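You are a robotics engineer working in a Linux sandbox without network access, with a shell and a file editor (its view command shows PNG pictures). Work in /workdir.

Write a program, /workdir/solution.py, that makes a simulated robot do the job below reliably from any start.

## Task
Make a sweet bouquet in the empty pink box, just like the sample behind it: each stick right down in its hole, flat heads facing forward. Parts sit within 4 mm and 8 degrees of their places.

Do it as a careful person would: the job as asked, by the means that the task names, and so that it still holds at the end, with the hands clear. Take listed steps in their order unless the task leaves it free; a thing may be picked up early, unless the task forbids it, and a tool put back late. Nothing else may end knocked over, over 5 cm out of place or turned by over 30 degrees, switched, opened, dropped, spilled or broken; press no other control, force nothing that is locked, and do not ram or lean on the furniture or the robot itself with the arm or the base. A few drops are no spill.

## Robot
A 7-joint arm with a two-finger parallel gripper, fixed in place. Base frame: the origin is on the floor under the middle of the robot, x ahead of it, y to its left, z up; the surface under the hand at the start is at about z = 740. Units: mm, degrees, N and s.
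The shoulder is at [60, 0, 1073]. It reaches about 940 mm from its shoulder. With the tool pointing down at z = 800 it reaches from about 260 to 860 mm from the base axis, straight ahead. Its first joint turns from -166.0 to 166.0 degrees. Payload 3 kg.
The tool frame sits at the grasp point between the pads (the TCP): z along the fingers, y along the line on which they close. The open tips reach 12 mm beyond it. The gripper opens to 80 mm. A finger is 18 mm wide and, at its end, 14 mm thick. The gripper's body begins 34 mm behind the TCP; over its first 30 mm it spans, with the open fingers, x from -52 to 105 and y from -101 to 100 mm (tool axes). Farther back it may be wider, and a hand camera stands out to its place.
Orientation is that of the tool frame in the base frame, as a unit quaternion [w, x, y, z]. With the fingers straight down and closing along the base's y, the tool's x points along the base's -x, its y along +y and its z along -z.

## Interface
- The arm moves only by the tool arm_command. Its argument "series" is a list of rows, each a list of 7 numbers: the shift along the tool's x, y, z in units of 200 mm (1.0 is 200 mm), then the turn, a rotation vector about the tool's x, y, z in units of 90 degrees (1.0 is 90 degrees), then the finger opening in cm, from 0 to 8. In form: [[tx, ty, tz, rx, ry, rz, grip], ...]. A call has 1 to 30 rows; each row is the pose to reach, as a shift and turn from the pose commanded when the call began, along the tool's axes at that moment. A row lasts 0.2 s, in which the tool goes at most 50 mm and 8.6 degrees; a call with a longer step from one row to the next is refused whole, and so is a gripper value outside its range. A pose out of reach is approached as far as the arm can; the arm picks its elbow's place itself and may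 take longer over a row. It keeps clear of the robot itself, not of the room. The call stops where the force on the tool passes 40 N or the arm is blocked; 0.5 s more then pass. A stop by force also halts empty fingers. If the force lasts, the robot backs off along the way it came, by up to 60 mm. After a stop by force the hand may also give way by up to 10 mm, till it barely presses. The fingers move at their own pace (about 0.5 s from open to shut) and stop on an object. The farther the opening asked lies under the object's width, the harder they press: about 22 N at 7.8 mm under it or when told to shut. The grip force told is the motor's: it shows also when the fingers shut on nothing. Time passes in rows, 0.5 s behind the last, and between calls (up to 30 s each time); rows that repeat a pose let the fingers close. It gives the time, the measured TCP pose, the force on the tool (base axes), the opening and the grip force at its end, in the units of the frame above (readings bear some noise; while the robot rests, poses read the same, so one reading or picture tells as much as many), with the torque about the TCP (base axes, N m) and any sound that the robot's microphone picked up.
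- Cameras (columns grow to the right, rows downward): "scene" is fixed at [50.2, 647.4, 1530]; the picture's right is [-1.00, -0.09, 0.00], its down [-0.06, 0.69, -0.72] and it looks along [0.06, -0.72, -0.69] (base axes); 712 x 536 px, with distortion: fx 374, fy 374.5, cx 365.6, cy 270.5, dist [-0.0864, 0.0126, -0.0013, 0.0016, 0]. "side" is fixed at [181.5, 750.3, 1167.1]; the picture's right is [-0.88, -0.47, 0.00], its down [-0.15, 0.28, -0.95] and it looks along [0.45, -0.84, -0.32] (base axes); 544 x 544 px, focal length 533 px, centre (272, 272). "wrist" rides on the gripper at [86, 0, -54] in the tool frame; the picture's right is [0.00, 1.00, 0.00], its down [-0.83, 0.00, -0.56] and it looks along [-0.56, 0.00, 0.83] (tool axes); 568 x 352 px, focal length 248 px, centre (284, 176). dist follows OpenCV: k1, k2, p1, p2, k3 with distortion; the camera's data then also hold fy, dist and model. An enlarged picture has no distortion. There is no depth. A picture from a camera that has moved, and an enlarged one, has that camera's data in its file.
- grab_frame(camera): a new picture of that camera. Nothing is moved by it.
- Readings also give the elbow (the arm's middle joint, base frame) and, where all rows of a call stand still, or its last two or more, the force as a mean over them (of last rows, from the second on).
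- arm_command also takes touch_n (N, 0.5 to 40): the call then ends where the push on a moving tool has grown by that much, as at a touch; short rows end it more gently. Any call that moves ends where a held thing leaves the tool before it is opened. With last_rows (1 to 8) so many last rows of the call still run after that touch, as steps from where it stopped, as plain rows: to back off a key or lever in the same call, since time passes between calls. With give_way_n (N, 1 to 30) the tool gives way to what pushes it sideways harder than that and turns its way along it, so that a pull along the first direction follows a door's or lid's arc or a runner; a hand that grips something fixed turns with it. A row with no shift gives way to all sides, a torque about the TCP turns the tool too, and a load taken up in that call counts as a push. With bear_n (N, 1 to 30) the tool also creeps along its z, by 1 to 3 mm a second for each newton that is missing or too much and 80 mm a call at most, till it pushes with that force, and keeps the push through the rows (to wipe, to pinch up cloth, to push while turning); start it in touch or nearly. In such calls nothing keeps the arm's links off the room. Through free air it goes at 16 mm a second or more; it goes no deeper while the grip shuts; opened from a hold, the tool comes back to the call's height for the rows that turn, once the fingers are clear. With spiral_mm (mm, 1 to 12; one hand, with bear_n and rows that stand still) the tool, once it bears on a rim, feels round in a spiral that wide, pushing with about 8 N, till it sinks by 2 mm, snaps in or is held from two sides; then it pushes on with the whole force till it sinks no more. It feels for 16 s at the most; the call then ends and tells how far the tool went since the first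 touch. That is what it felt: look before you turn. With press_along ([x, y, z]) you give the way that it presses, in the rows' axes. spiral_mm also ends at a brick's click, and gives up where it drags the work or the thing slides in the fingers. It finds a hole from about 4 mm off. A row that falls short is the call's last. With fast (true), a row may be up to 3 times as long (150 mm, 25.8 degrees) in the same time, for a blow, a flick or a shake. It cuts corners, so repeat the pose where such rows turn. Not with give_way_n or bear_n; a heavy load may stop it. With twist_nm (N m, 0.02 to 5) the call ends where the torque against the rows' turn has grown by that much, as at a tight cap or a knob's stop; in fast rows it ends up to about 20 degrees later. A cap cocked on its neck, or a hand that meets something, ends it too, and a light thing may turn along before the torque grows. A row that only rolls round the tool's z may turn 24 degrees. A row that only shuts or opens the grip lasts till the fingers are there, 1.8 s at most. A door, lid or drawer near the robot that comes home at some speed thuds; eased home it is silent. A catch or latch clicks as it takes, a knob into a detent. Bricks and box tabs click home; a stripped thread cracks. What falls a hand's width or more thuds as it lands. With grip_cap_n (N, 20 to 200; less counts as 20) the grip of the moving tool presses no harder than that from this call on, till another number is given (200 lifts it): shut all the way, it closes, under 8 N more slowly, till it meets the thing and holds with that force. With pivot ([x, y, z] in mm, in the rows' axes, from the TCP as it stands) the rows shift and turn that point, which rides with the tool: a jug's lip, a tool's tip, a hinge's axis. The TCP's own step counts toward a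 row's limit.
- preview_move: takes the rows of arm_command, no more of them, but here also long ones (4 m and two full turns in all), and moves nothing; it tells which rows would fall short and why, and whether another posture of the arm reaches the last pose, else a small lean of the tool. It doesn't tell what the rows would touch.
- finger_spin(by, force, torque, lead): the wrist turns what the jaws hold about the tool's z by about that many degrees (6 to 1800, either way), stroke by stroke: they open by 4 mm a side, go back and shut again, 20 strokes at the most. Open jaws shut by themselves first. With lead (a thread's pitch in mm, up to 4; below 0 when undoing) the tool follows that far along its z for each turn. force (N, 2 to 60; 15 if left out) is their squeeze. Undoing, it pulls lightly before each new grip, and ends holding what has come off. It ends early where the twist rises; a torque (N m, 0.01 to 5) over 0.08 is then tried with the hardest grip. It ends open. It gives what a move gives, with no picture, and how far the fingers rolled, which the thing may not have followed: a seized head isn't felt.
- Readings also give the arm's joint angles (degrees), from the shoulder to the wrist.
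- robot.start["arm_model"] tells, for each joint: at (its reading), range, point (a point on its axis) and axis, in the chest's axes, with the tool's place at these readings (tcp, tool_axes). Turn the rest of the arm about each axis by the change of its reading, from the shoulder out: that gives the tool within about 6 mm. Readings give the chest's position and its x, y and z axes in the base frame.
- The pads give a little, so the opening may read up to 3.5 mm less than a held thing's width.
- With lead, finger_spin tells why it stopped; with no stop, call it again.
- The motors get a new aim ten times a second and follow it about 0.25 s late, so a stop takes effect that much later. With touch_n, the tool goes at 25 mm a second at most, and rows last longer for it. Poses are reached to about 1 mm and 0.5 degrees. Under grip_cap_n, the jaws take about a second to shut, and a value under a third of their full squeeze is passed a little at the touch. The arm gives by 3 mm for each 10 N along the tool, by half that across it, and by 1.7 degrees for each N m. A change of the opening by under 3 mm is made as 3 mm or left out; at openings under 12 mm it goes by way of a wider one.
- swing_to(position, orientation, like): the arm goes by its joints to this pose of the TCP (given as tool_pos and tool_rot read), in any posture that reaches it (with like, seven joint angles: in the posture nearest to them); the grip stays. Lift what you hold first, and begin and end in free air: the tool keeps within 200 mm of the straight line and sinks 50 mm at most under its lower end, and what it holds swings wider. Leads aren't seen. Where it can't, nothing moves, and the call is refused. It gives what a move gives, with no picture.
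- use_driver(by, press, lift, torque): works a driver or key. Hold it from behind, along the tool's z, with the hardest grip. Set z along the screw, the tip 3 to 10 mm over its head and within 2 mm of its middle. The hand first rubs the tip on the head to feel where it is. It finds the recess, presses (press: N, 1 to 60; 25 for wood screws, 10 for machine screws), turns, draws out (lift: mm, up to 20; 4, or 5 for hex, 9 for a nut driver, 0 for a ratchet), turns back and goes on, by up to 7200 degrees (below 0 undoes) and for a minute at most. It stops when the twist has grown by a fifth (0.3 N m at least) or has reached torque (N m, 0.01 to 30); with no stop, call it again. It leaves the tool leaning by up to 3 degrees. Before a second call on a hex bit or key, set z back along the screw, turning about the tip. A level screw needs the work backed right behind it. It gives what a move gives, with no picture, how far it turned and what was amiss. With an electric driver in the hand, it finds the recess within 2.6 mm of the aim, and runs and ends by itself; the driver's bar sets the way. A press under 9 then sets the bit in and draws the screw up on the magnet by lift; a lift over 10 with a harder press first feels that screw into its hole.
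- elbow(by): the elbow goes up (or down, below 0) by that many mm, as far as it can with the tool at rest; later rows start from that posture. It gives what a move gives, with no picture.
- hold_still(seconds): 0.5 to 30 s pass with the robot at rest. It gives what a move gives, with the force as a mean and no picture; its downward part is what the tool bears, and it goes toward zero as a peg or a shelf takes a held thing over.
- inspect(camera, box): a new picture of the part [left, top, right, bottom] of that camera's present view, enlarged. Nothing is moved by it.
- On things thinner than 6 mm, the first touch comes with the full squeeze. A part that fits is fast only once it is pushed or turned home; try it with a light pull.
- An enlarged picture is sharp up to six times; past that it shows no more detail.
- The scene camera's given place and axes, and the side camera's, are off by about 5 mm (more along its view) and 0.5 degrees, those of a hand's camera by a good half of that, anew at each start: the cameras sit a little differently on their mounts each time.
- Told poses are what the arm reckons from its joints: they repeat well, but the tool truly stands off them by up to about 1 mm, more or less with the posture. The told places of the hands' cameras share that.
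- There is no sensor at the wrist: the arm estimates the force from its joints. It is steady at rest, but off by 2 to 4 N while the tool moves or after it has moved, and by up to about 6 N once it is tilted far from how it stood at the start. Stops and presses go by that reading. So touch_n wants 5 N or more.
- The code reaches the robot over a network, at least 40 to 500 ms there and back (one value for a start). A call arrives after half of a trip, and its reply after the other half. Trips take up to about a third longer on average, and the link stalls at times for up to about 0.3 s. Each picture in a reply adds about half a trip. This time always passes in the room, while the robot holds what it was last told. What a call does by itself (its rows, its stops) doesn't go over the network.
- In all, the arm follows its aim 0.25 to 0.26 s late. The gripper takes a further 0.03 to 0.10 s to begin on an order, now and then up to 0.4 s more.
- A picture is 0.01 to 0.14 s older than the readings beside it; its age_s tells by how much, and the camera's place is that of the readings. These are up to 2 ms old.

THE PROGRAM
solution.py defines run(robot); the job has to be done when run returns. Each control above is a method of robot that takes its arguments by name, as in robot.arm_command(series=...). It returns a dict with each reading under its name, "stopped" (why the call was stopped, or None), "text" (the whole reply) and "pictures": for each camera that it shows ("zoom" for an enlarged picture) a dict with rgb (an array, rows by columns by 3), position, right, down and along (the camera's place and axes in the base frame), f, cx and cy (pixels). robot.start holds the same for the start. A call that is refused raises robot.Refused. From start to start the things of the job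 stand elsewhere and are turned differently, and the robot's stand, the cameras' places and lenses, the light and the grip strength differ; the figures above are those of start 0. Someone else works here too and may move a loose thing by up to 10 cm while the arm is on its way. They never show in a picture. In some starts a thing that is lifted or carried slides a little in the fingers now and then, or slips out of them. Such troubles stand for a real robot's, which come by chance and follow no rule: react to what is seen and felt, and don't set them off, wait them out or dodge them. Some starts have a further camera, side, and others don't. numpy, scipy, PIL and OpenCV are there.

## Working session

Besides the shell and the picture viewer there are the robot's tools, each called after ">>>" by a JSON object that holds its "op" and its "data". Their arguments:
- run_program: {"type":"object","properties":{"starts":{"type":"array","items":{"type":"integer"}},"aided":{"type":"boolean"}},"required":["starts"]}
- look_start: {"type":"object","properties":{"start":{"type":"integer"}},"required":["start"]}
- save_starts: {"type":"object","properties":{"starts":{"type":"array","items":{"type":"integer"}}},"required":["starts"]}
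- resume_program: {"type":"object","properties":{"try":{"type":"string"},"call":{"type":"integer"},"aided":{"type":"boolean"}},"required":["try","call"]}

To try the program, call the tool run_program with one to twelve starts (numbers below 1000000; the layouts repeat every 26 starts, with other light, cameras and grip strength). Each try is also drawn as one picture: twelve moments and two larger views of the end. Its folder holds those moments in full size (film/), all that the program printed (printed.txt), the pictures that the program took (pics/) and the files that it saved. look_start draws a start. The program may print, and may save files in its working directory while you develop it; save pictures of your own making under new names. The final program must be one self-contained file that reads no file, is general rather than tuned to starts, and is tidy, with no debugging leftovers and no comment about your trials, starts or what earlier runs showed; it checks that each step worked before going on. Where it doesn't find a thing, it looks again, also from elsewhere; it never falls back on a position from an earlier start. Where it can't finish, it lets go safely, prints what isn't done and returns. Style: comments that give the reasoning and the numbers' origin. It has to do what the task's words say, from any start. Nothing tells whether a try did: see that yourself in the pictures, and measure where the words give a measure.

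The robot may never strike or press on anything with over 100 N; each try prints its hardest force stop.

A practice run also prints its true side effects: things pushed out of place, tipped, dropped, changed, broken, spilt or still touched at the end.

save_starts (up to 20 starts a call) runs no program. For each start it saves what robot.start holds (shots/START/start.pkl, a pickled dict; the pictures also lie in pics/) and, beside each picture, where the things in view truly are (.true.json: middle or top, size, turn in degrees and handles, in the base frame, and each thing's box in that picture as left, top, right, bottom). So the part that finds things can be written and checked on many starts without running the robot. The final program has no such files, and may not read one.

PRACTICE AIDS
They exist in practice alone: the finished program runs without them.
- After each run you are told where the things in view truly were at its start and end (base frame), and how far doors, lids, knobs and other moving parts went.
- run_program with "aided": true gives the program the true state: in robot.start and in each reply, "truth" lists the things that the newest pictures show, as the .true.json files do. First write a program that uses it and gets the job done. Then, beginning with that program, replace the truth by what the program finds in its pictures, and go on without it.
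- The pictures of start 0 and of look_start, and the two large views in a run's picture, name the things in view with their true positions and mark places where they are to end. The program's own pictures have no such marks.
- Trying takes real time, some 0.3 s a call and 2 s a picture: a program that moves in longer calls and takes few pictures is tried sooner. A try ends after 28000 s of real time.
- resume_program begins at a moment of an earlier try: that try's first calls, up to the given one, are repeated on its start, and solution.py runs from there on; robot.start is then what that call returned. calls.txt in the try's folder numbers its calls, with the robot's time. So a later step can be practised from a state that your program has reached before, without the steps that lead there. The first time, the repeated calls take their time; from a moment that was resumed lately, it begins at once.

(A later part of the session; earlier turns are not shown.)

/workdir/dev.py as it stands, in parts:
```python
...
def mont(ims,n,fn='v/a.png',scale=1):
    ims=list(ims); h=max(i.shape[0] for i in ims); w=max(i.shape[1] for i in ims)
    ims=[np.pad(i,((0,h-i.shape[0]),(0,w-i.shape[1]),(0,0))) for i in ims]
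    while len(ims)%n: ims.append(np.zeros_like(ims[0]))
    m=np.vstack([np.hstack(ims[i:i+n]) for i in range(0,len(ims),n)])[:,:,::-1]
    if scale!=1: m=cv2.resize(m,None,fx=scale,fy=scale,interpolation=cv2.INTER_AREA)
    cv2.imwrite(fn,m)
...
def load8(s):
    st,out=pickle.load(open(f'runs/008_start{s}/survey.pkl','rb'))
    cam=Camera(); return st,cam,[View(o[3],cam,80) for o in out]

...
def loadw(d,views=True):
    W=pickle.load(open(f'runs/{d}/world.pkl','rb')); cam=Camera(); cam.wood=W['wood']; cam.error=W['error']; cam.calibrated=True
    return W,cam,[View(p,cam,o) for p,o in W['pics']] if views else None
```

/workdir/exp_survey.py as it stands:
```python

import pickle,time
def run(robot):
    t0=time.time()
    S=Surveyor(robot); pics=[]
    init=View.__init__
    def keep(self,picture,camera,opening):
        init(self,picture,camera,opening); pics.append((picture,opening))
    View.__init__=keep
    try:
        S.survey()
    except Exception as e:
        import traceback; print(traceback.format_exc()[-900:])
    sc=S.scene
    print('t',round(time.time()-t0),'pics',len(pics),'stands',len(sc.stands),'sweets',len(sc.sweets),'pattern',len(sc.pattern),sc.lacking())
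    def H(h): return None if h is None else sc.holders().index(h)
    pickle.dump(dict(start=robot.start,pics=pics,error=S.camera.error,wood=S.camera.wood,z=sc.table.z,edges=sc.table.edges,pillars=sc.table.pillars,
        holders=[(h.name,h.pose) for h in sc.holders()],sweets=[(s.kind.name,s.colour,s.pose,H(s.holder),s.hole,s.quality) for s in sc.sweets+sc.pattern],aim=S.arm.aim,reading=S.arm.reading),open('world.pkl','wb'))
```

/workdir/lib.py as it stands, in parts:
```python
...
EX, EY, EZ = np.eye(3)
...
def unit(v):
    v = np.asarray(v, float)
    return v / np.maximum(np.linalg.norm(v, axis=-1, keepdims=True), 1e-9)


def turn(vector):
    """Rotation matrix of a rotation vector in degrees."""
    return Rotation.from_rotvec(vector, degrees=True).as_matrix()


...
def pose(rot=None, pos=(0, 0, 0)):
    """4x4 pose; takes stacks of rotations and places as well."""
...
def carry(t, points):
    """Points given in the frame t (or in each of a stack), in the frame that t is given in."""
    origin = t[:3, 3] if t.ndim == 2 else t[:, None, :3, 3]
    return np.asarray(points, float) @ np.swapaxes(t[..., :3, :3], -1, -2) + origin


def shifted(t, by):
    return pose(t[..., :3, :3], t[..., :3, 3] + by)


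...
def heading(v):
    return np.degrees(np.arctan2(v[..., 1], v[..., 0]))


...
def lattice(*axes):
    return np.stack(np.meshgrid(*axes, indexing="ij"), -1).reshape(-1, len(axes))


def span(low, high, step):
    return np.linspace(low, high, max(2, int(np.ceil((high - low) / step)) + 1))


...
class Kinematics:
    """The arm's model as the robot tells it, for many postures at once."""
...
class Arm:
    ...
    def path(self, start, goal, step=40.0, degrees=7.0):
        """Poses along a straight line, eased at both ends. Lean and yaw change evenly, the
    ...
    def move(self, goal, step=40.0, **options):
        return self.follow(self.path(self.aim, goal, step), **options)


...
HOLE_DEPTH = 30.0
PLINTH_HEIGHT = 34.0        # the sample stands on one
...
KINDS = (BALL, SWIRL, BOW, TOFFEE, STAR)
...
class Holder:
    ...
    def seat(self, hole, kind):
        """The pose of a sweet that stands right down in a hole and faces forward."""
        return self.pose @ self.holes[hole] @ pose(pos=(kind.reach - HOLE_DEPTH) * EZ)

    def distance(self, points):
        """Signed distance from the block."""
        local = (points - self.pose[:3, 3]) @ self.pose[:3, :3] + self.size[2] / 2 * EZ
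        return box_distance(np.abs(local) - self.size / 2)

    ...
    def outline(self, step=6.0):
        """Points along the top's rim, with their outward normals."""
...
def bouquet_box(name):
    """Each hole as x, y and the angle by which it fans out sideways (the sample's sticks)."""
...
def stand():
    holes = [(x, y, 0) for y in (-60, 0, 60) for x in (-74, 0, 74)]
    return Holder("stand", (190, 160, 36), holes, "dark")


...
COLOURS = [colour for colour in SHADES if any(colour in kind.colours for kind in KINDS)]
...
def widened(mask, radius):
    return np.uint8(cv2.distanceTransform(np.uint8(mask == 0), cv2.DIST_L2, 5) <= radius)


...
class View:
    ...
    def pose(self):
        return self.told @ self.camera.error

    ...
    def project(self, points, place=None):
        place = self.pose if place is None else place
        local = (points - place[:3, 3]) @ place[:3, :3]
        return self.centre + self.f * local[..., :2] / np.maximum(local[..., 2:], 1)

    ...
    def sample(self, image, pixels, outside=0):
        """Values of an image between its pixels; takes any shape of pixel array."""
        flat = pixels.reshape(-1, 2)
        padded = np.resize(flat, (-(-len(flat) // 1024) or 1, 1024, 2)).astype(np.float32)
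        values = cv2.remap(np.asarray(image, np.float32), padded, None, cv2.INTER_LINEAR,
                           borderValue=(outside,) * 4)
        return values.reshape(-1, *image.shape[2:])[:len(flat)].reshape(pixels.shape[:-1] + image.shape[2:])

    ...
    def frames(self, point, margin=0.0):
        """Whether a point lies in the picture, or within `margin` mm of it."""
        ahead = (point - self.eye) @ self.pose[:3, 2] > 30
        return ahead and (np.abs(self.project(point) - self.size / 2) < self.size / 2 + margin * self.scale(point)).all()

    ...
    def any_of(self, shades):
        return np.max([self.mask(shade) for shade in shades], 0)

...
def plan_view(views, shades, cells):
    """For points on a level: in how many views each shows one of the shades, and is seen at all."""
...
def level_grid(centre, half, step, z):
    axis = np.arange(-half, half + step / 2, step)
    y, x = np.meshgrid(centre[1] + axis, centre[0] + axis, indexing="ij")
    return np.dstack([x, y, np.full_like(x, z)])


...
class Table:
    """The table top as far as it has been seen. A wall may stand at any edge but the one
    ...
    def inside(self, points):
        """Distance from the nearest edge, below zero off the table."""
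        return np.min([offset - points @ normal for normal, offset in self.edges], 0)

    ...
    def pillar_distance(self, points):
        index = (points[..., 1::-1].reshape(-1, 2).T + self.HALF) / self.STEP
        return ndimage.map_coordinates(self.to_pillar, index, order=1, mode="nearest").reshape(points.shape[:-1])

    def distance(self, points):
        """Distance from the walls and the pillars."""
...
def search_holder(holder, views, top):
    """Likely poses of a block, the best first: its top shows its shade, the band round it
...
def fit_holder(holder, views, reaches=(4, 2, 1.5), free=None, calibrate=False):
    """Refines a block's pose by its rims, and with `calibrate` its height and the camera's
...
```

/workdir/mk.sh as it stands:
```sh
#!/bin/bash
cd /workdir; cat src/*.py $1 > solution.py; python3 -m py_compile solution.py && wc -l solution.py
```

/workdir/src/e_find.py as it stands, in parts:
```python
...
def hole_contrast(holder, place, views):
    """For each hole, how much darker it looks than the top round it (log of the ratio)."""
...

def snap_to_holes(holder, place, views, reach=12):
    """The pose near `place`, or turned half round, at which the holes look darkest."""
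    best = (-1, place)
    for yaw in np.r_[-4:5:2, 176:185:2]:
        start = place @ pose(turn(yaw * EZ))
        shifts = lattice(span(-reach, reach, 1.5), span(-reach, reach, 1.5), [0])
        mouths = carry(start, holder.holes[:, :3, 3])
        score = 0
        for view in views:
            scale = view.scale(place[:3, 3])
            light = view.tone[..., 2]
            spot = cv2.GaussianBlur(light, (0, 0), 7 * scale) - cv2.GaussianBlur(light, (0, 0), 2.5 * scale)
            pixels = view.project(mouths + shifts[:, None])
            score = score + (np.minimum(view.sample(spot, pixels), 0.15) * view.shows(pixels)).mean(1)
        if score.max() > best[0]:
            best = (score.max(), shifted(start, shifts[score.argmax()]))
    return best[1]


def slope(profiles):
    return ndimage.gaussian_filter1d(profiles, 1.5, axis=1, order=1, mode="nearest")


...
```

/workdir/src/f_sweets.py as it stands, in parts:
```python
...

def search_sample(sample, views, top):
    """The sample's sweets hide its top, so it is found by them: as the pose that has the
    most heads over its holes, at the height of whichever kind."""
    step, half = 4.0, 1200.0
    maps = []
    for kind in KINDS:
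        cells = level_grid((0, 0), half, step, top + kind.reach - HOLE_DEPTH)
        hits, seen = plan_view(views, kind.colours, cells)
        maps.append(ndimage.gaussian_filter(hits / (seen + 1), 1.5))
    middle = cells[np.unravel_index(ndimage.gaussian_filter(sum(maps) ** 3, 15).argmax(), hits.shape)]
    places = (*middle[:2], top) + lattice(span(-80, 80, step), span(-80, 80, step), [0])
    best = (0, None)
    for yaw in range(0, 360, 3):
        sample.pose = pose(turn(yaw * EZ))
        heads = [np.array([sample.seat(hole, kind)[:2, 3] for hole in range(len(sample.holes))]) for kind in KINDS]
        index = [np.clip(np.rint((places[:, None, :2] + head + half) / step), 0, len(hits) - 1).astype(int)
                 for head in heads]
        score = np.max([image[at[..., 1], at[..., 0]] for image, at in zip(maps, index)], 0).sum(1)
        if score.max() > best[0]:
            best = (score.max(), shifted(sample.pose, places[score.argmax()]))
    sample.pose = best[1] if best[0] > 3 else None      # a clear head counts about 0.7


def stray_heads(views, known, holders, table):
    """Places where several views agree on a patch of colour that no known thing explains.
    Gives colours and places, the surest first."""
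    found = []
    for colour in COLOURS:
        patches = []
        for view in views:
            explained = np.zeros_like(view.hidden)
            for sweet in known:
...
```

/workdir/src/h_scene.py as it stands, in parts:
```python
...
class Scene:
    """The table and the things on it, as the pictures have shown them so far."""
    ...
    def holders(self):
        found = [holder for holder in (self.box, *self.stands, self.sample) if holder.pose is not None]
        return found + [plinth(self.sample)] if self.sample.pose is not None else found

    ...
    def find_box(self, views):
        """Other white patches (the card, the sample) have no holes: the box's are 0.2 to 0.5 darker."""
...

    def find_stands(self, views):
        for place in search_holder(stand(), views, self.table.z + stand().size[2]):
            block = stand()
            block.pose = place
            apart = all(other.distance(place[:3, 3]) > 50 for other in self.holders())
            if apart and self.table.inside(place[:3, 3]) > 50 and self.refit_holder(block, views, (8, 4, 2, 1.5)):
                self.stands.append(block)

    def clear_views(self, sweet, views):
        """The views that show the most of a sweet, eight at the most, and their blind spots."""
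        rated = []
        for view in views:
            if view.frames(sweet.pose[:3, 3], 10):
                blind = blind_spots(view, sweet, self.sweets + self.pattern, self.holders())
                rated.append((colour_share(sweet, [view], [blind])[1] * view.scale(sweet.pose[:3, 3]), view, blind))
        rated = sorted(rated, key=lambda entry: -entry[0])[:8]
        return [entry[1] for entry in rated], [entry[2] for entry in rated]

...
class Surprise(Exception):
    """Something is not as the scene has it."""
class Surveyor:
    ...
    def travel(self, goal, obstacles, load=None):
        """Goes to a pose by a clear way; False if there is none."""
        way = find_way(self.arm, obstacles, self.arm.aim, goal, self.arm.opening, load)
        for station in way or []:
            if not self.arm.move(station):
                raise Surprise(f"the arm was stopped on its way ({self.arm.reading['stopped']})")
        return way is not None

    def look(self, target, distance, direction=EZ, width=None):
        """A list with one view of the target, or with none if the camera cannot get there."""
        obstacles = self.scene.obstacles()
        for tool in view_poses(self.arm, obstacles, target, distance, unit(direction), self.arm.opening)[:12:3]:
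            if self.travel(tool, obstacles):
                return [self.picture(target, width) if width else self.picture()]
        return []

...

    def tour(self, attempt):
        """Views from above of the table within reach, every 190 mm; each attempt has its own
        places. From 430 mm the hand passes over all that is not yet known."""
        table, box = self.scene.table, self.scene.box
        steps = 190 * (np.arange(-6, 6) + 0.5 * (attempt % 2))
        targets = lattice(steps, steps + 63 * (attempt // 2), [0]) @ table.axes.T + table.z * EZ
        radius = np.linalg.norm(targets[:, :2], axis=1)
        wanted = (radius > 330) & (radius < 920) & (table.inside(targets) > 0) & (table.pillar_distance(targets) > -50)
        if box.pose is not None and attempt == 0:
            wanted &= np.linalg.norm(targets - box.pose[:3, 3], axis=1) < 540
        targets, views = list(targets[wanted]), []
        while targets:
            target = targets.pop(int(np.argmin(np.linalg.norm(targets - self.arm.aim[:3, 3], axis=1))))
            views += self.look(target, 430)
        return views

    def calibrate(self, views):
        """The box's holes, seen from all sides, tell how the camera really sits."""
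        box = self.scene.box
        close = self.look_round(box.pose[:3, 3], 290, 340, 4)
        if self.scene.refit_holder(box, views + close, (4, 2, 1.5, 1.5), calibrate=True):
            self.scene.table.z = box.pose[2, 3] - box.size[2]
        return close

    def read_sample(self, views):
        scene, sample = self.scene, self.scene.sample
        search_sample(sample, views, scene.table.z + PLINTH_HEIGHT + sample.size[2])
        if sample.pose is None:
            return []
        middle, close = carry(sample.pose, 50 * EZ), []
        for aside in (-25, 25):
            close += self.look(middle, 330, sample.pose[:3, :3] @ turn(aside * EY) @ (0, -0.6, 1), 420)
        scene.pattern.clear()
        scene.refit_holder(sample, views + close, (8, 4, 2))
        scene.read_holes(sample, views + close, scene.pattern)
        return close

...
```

View /workdir/v/a.png

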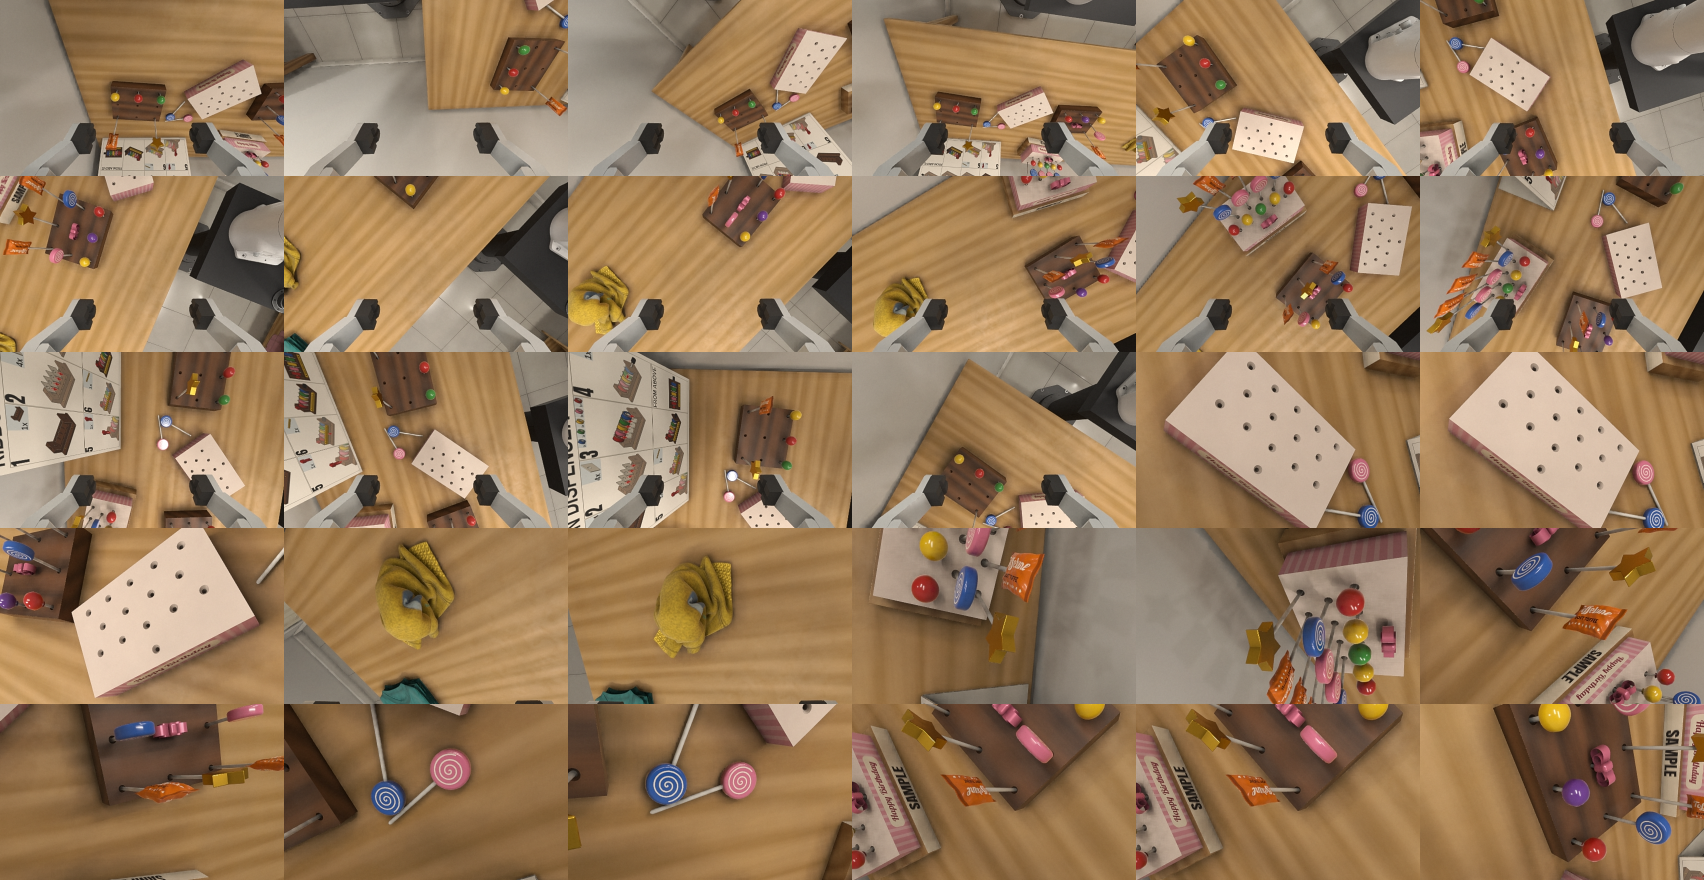

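```bash
cd /workdir && python3 - <<'E'
from dev import *
W,cam,views=loadw('009_start2')
print(len(views)); 
for h in W['holders']: print(h[0],h[1][:3,3],heading(h[1][:3,0]))
print([(n.round(2),round(o)) for n,o in W['edges']])
mont([v.rgb for v in views[:24]],6,scale=0.5)
for n in (17,20,22):
  vs=views[:n]
  for p in search_holder(stand(),vs,W['z']+36):
    b=stand(); b.pose=p; sh=fit_holder(b,vs,(8,4,2,1.5)); print(n,p[:3,3],heading(p[:3,0]),round(sh,2),b.pose[:3,3],heading(b.pose[:3,0]))
E
```

```text
38
box [646.3  58.8 785.3] 79.48486179555385
stand [593.3 336.9 776.3] 96.4456548858121
sample [867.7 189.  819.3] -88.26400876781993
plinth [867.7 189.  774.3] -88.26400876781993
[(array([-1., -0., -0.]), -235), (array([1., 0., 0.]), 1030), (array([-0., -1., -0.]), 415), (array([0., 1., 0.]), 1295)]
17 [ 597.6 -197.9  776.3] 0.0 0.2 [ 593.  -198.4  776.3] 0.013882250034767498
17 [594.6 336.1 776.3] 96.00000000000001 0.47 [593.3 336.9 776.3] 96.44867557983629
20 [ 596.2 -197.2  776.3] 0.0 0.2 [ 592.9 -198.3  776.3] -0.012926954468708347
20 [584.2 351.8 776.3] 6.000000000000001 0.23 [577.5 350.8 776.3] 6.432762010688938
22 [ 595.8 -198.3  776.3] 0.0 0.18 [ 592.9 -198.2  776.3] -0.03609747948399395
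22 [592.8 335.7 776.3] 96.00000000000001 0.47 [593.3 336.9 776.3] 96.44889511475222
```

View /workdir/v/a.png

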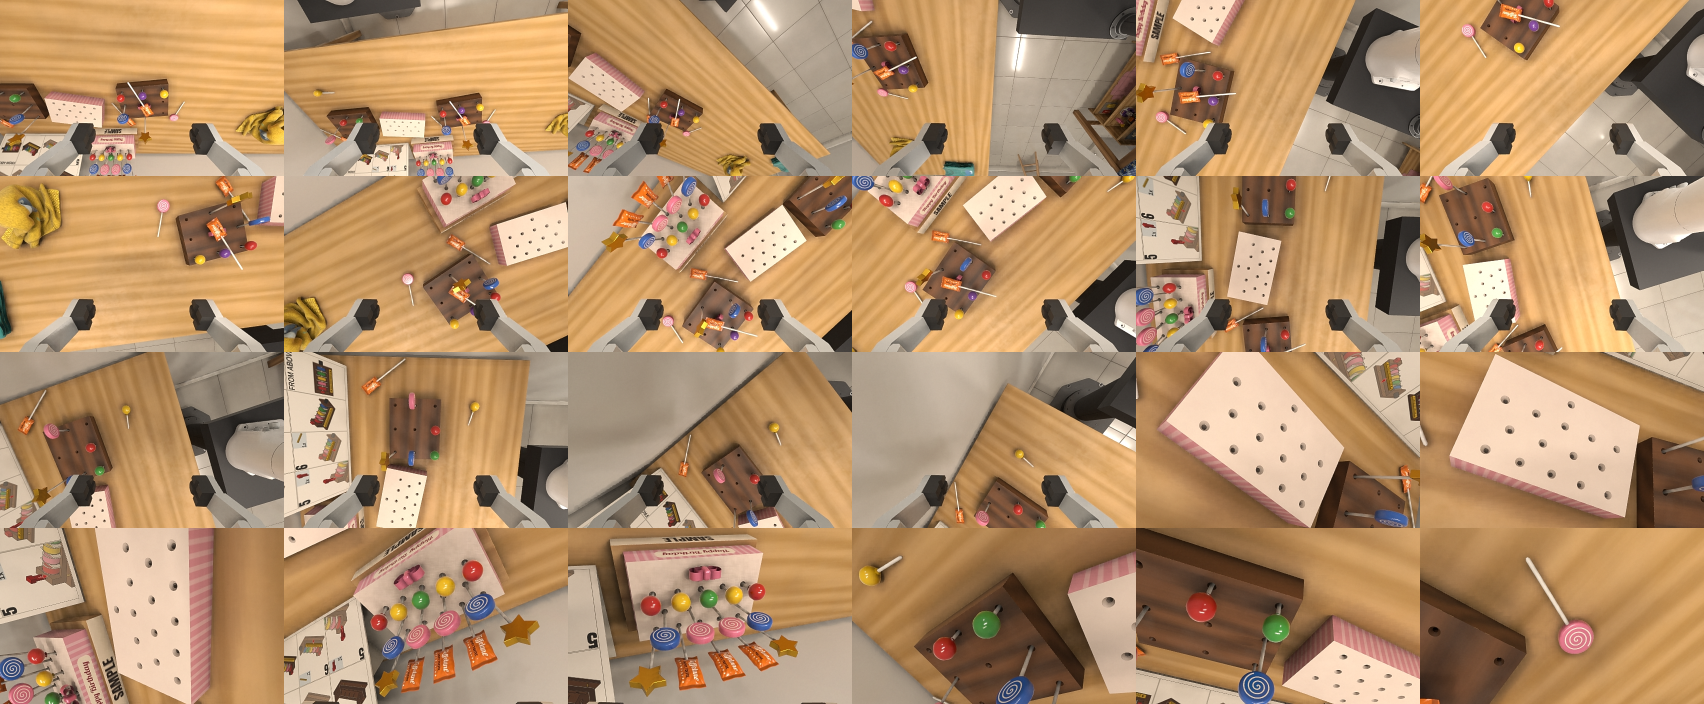

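```bash
cd /workdir && python3 - <<'E'
import re
p='src/f_sweets.py'; s=open(p).read()
a=s.index('def search_sample'); b=s.index('def stray_heads')
s=s[:a]+'''def search_sample(sample, views, top, box):
    """The sample's sweets hide its top, so it is found by them: as the pose near the box
    that has the most heads over its holes, at the height of whichever kind. A head is a
    patch of its own size; a larger patch of that colour counts for nothing."""
    step, half, border = 5.0, 700.0, 28
    maps = []
    for kind in KINDS:
        cells = level_grid(box.pose[:3, 3], half, step, top + kind.reach - HOLE_DEPTH)
        shares = [hits / (seen + 1) for hits, seen in (plan_view(views, [colour], cells) for colour in kind.colours)]
        maps.append(np.max([ndimage.gaussian_filter(share, 1.2) - ndimage.gaussian_filter(share, 7)
                            for share in shares], 0).astype(np.float32))
    inner, best = len(cells) - 2 * border, (0, None)
    for yaw in range(0, 360, 4):
        sample.pose, score = pose(turn(yaw * EZ)), 0
        for hole in range(len(sample.holes)):
            index = [border + np.rint(sample.seat(hole, kind)[:2, 3] / step).astype(int) for kind in KINDS]
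            score = score + np.max([image[y:y + inner, x:x + inner] for image, (x, y) in zip(maps, index)], 0)
        if score.max() > best[0]:
            row, column = np.unravel_index(score.argmax(), score.shape)
            best = (score.max(), shifted(sample.pose, (*cells[border + row, border + column, :2], top)))
    sample.pose = best[1] if best[0] > 3 else None      # a clear head counts about 0.5
    return best[0]


'''+s[b:]
open(p,'w').write(s)
p='src/h_scene.py'; s=open(p).read()
a=s.index('    def find_stands'); b=s.index('    def clear_views')
s=s[:a]+'''    def find_stands(self, views):
        """A stand is nearly square, so only the fit of its rims tells which way it lies."""
        for place in search_holder(stand(), views, self.table.z + stand().size[2]):
            if self.table.inside(place[:3, 3]) > 50 and all(other.distance(place[:3, 3]) > 50 for other in self.holders()):
                blocks = stand(), stand()
                blocks[0].pose, blocks[1].pose = place, place @ pose(turn(90 * EZ))
                shares = [fit_holder(block, views, (16, 8, 4, 2, 1.5)) for block in blocks]
                if max(shares) > 0.25:
                    self.stands.append(blocks[int(np.argmax(shares))])

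'''+s[b:]
s=s.replace("search_sample(sample, views, scene.table.z + PLINTH_HEIGHT + sample.size[2])","search_sample(sample, views, scene.table.z + PLINTH_HEIGHT + sample.size[2], scene.box)")
open(p,'w').write(s)
E
python3 - <<'E'
import sys; sys.path.insert(0,'/workdir')
from dev import *
for d in ('009_start0','009_start2','009_start7'):
    W,cam,views=loadw(d)
    box=bouquet_box('box'); box.pose=W['holders'][0][1]; sm=bouquet_box('s')
    t=time.time(); sc=search_sample(sm,views[:16],W['z']+79,box); print(d,sc,sm.pose[:3,3],heading(sm.pose[:3,0]),time.time()-t,[ (h[1][:3,3],heading(h[1][:3,0])) for h in W['holders'] if h[0]=='sample'])
    for p in search_holder(stand(),views[:18],W['z']+36):
      for q in (p,p@pose(turn(90*EZ))):
        b=stand(); b.pose=q; sh=fit_holder(b,views[:18],(16,8,4,2,1.5)); print('  ',round(sh,2),b.pose[:3,3],heading(b.pose[:3,0]))
for s in range(9):
    st,cam,views=load8(s); sc=Scene(Kinematics(st)); sc.table=Table(views,740); sc.find_box(views)
    sm=bouquet_box('s'); v=search_sample(sm,views,819,sc.box); print(s,round(v,1),None if sm.pose is None else (sm.pose[:3,3],round(heading(sm.pose[:3,0]))),sc.box.pose[:3,3])
E
```

```text
009_start0 6.953981 [874.8 142.1 819.5] -104.0 0.6761586666107178 [(array([724. , 708. , 819.5]), np.float64(135.0))]
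   0.49 [ 585.3 -348.2  776.5] 85.16014497834016
   0.21 [ 571.6 -364.3  776.5] 175.09100960155322
   0.12 [572.8 227.7 776.5] 2.8374748986951577
   0.47 [585.4 213.3 776.5] 93.0626247311109
   0.0 [1252.3 -178.8  776.5] 151.02430036463318
   0.23 [1297.9 -198.8  776.5] -96.87034300198532
009_start2 7.072314 [866.3 188.8 819.3] -87.99999999999999 0.5963599681854248 [(array([867.7, 189. , 819.3]), np.float64(-88.26400876781993))]
   0.17 [ 587.5 -193.4  776.3] -0.1922043341897199
   0.26 [ 605.  -188.1  776.3] 90.0031575243768
   0.24 [577.2 350.6 776.3] 6.4095410340033405
   0.47 [593.3 336.9 776.3] 96.4504942926513
009_start7 6.8110285 [533.  846.6 818.5] -48.000000000000036 0.599137544631958 [(array([534.3, 850.7, 818.5]), np.float64(-46.295302912715634))]
   0.43 [627.2 298.9 775.5] 134.92788919977394
   0.17 [618.5 289.6 775.5] -134.5195016277788
   0.43 [252.2 660.3 775.5] 137.03910825792093
   0.14 [230.6 679.4 775.5] -132.91202488544766
0 4.4 (array([869.5, 136.3, 819. ]), -104) [534.5 -48.7 785. ]
1 5.1 (array([882.2, 292.5, 819. ]), -84) [562.2  57.5 785. ]
2 6.7 (array([871.3, 189.8, 819. ]), -88) [646.3  59.8 785. ]
3 6.4 (array([491.1, 783.3, 819. ]), -52) [481.1 373.3 785. ]
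4 6.7 (array([883.5, 219.1, 819. ]), -80) [613.5  74.1 785. ]
5 7.0 (array([596.8, 811.6, 819. ]), -52) [491.8 566.6 785. ]
6 5.9 (array([626.2, 763.7, 819. ]), -44) [486.2 383.7 785. ]
7 6.0 (array([536.5, 850.2, 819. ]), -48) [431.5 445.2 785. ]
8 6.0 (array([612.8, 815. , 819. ]), -52) [492.8 525.  785. ]
```

```bash
cd /workdir && python3 - <<'E'
from dev import *
W,cam,views=loadw('009_start2')
p=search_holder(stand(),views[:18],W['z']+36)[0]
b=stand(); b.pose=p@pose(turn(90*EZ)); print(fit_holder(b,views[:18],(16,8,4,2,1.5)))
ims=[]
for i in (10,12,13,14):
    v=views[i]; im=cv2.resize(v.rgb,None,fx=3,fy=3,interpolation=cv2.INTER_CUBIC)
    for q in v.project(carry(b.pose,np.r_[b.outline()[0],b.holes[:,:3,3]])): cv2.circle(im,tuple(int(c) for c in (q+.5)*3),2,(0,255,255),-1)
    c=((v.project(b.pose[:3,3])+.5)*3).astype(int); im=np.pad(im,((400,400),(400,400),(0,0))); ims.append(im[c[1]+150:c[1]+650,c[0]+150:c[0]+650])
mont(ims,4)
for s in W['sweets']: print(s[0],s[1],s[2][:3,3],s[3],s[4],round(s[5],2))
E
```

```text
0.261519302615193
ball red [541.  256.6 810.4] 1 6 0.92
ball purple [530.5 331.4 811.3] 1 7 0.88
ball yellow [522.4 404.2 810.7] 1 8 0.67
swirl blue [602.8 263.8 847. ] 1 3 0.57
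star gold [652.5 341.3 886.2] 1 1 0.47
ball green [ 541.9 -107.3  810.7] None None 0.73
swirl pink [705.3 477.1 746.4] None None 0.7
toffee orange [ 752.7 -318.9  747.3] None None 0.66
star gold [ 664.2 -110.   886.5] None None 0.65
toffee orange [737.2 273.7 747.3] None None 0.64
swirl blue [ 606.1 -107.4  846.3] None None 0.61
ball yellow [ 411.5 -260.1  753.9] None None 0.57
swirl pink [ 606.4 -254.7  846.8] None None 0.56
toffee orange [601.7 347.9 809.1] None None 0.46
ball red [ 542.3 -181.2  810.1] None None 0.46
bow pink [593.6 336.9 792.7] 1 4 0.41
ball red [853.5 104.7 853.2] 2 5 0.91
ball red [848.4 272.7 853.3] 2 1 0.9
ball green [850.8 188.7 855.4] 2 3 0.84
toffee orange [914.2 190.4 930.9] 2 12 0.83
ball yellow [849.6 230.8 854.5] 2 2 0.82
toffee orange [916.1 136.6 929.5] 2 13 0.79
swirl pink [884.1 165.  890.8] 2 8 0.74
swirl blue [885.6 115.6 888.8] 2 9 0.72
ball yellow [852.3 146.5 854.6] 2 4 0.72
toffee orange [912.1 243.7 929.8] 2 11 0.71
swirl pink [883.1 214.8 890.4] 2 7 0.71
star gold [917.4  83.8 924.9] 2 14 0.6
star gold [911.2 297.2 924.8] 2 10 0.59
bow pink [819.6 187.9 836. ] 2 0 0.59
swirl blue [881.  264.  888.5] 2 6 0.54
```

View /workdir/v/a.png

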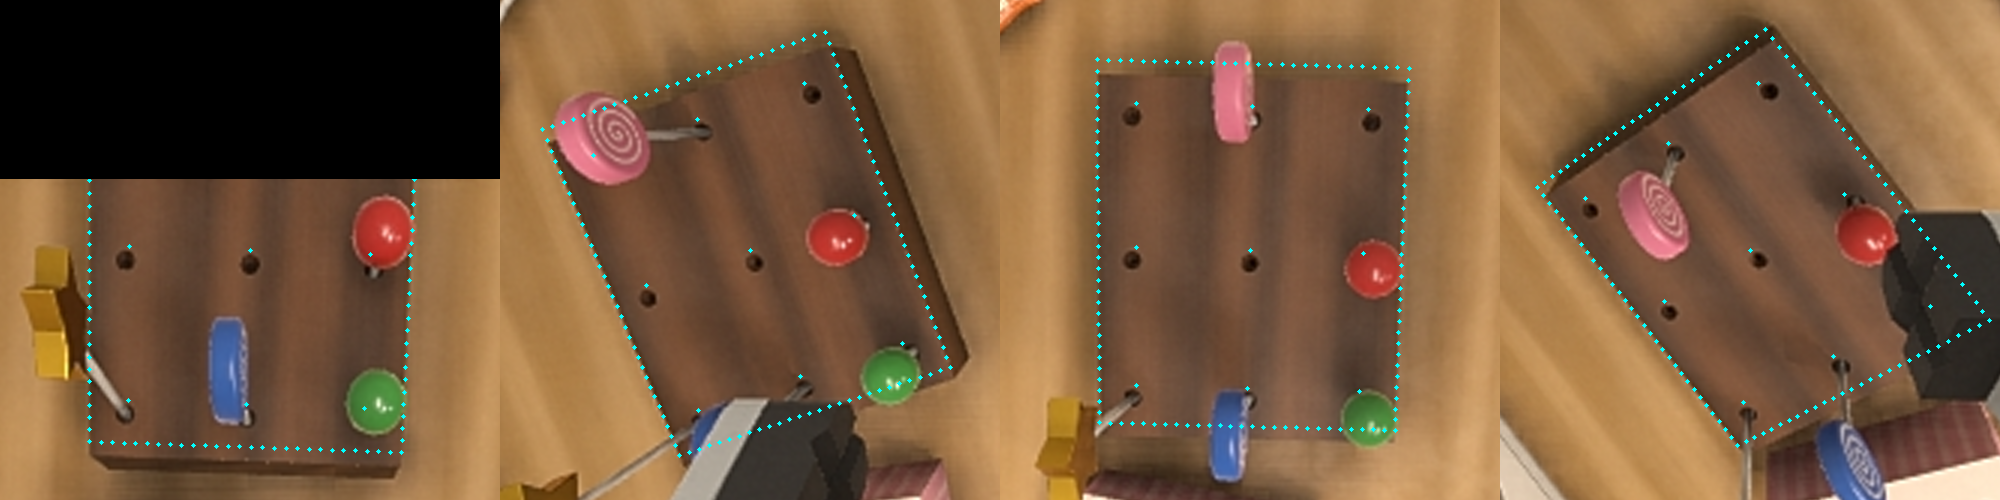

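```bash
cd /workdir && python3 - <<'E'
p='src/h_scene.py'; s=open(p).read()
s=s.replace('''                blocks[0].pose, blocks[1].pose = place, place @ pose(turn(90 * EZ))
                shares = [fit_holder(block, views, (16, 8, 4, 2, 1.5)) for block in blocks]
''','''                for block, yaw in zip(blocks, (0, 90)):
                    block.pose = snap_to_holes(block, place @ pose(turn(yaw * EZ)), views)
                shares = [fit_holder(block, views, (4, 2, 1.5)) for block in blocks]
''')
open(p,'w').write(s)
p='src/e_find.py'; s=open(p).read()
a=s.index('def snap_to_holes'); b=s.index('def slope')
s=s[:a]+'''def snap_to_holes(holder, place, views, reach=21):
    """The pose near `place`, or turned half round, at which the holes look darkest."""
    shifts = lattice(span(-reach, reach, 1.5), span(-reach, reach, 1.5), [0])
    starts = place @ pose(turn(np.r_[-6:7:2, 174:187:2][:, None] * EZ))
    mouths = carry(starts, holder.holes[:, :3, 3])[:, None] + shifts[:, None]
    score = np.zeros(mouths.shape[:2])
    for view in views:
        if view.frames(place[:3, 3]):
            scale, light = view.scale(place[:3, 3]), view.tone[..., 2]
            spot = cv2.GaussianBlur(light, (0, 0), 7 * scale) - cv2.GaussianBlur(light, (0, 0), 2.5 * scale)
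            spot *= widened(view.hidden | view.any_of(COLOURS), 6 * scale) == 0
            score += view.sample(np.clip(spot, 0, 0.15), view.project(mouths)).mean(-1)
    start, shift = np.unravel_index(score.argmax(), score.shape)
    return shifted(starts[start], shifts[shift])


'''+s[b:]
open(p,'w').write(s)
E
python3 - <<'E'
import sys; sys.path.insert(0,'/workdir')
from dev import *
def go(views,z):
    t=time.time()
    for p in search_holder(stand(),views,z+36):
      o=[]
      for q in (p,p@pose(turn(90*EZ))):
        b=stand(); b.pose=snap_to_holes(b,q,views); sh=fit_holder(b,views,(4,2,1.5)); o+=[round(sh,2),b.pose[:3,3],round(heading(b.pose[:3,0]),1),np.percentile(hole_contrast(b,b.pose,views),70).round(2)]
      print('  ',*o)
    print(time.time()-t)
for d in ('009_start0','009_start2','009_start7'):
    W,cam,views=loadw(d); go(views[:18],W['z'])
for s in range(9):
    st,cam,views=load8(s); sc=Scene(Kinematics(st)); sc.table=Table(views,740); sc.find_box(views); print(s,sc.box.pose[:3,3]); go(views,740)
E
```

```text
   0.49 [ 585.3 -348.2  776.5] -94.8 0.32 0.16 [ 584.5 -363.1  776.5] 175.1 0.06
   0.12 [573.4 227.4 776.5] 171.9 0.05 0.46 [585.4 213.3 776.5] 93.1 0.23
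   0.2 [1307.2 -175.5  776.5] 161.9 0.0 0.19 [1302.9 -179.   776.5] -120.4 0.0
2.055056095123291
   0.13 [ 605.9 -195.3  776.3] 179.9 0.09 0.52 [ 605.1 -181.1  776.3] 90.0 0.31
   0.1 [592.6 367.5 776.3] 6.4 0.05 0.47 [593.3 336.9 776.3] -83.5 0.24
1.696617603302002
   0.43 [627.2 298.9 775.5] -45.1 0.4 0.15 [637.3 288.3 775.5] 45.3 0.1
   0.43 [252.2 660.3 775.5] 137.0 0.29 0.14 [262.5 651.  775.5] -133.0 0.03
1.7416808605194092
0 [534.5 -48.7 785. ]
   0.12 [ 597.4 -365.   776. ] 85.5 0.06 0.16 [ 583.8 -363.8  776. ] 175.7 0.04
   0.29 [586.7 212.6 776. ] -86.8 0.24 0.16 [586.  197.8 776. ] -177.0 0.07
1.0790367126464844
1 [562.2  57.5 785. ]
   0.38 [ 603.8 -184.   776. ] 89.8 0.43 0.18 [ 614.6 -174.   776. ] -173.6 0.09
   0.36 [587.6 338.4 776. ] -87.6 0.22 0.16 [586.9 352.7 776. ] -177.2 0.04
1.0551040172576904
2 [646.3  59.8 785. ]
   0.44 [ 605.3 -180.1  776. ] 89.9 0.45 0.14 [ 622.2 -181.1  776. ] -0.0 0.05
   0.49 [594.1 338.  776. ] 96.6 0.5 0.13 [595.6 324.4 776. ] -173.5 0.02
1.0675594806671143
3 [481.1 373.3 785. ]
   0.37 [298.7 650.5 776. ] -52.7 0.24 0.13 [303.8 638.9 776. ] 40.1 0.06
   0.38 [651.5 265.9 776. ] -41.9 0.56 0.13 [651.4 266.1 776. ] -133.8 0.06
1.2623364925384521
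4 [613.5  74.1 785. ]
   0.46 [ 604.9 -180.3  776. ] 90.1 0.45 0.14 [ 616.9 -165.6  776. ] 179.9 0.12
   0.4 [593.7 344.6 776. ] 83.1 0.25 0.2 [604.3 327.  776. ] -7.7 0.08
1.037182331085205
5 [491.8 566.6 785. ]
   0.46 [664.  339.8 776. ] 134.9 0.4 0.18 [684.7 321.4 776. ] 43.1 0.05
   0.37 [309.7 712.1 776. ] 131.8 0.17 0.17 [314.6 706.1 776. ] -137.9 0.06
1.0982263088226318
6 [486.2 383.7 785. ]
   0.41 [668.6 228.3 776. ] 128.7 0.31 0.17 [668.7 228.3 776. ] -129.9 0.09
   0.26 [333.4 634.  776. ] 136.7 0.08 0.14 [354.4 612.5 776. ] -133.4 0.05
1.154728651046753
7 [431.5 445.2 785. ]
   0.33 [625.1 298.2 776. ] 135.2 0.56 0.13 [643.5 292.5 776. ] 43.2 0.05
   0.36 [251.8 659.3 776. ] -42.7 0.3 0.13 [262.2 647.9 776. ] -134.7 0.07
1.3094203472137451
8 [492.8 525.  785. ]
   0.6 [663.1 334.9 776. ] -45.0 0.41 0.13 [659.7 348.6 776. ] -129.1 0.07
   0.57 [280.2 690.6 776. ] 137.1 0.28 0.15 [289.6 679.5 776. ] 47.7 0.04
1.050560712814331
```

```bash
cd /workdir && python3 - <<'E'
p='src/h_scene.py'; s=open(p).read()
a=s.index('    def tour'); b=s.index('    def calibrate')
s=s[:a]+'''    def tour(self, attempt):
        """Views from above of the table round the box, every 190 mm; each attempt has its
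        own places and goes farther. From 430 mm the hand passes over all that is not yet known."""
        table, box = self.scene.table, self.scene.box
        middle = 650 * unit(self.arm.aim[:3, 3] * (1, 1, 0)) if box.pose is None else box.pose[:3, 3] * (1, 1, 0)
        steps = 190 * (np.arange(-4, 5) + 0.5 * (attempt % 2))
        around = lattice(steps + 63 * (attempt // 2), steps, [0]) @ table.axes.T
        targets = middle + around[np.linalg.norm(around, axis=1) < 450 + 100 * attempt] + table.z * EZ
        radius = np.linalg.norm(targets[:, :2], axis=1)
        wanted = (radius > 420) & (radius < 950) & (table.inside(targets) > 60) & (table.pillar_distance(targets) > -80)
        targets, views = list(targets[wanted]), []
        while targets:
            target = targets.pop(int(np.argmin(np.linalg.norm(targets - self.arm.aim[:3, 3], axis=1))))
            views += self.look(target, 430)
        return views

'''+s[b:]
s=s.replace('''            if not self.arm.move(station):
                raise Surprise(f"the arm was stopped on its way ({self.arm.reading['stopped']})")
        return way is not None
''','''            if not self.arm.move(station):
                if self.arm.reading["stopped"]:
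                    raise Surprise(f"the arm was stopped on its way ({self.arm.reading['stopped']})")
                return False
        return way is not None
''')
open(p,'w').write(s)
p='src/f_sweets.py'; s=open(p).read()
s=s.replace("    return best[0]\n\n\ndef stray_heads","\n\ndef stray_heads").replace("0.5\n\n\n\ndef stray","0.5\n\n\ndef stray")
open(p,'w').write(s)
E
grep -n -B3 -A1 "^def stray_heads" src/f_sweets.py; ./mk.sh exp_survey.py
```

```text
167-    sample.pose = best[1] if best[0] > 3 else None      # a clear head counts about 0.5
168-
169-
170:def stray_heads(views, known, holders, table):
171-    """Places where several views agree on a patch of colour that no known thing explains.
1447 solution.py
```

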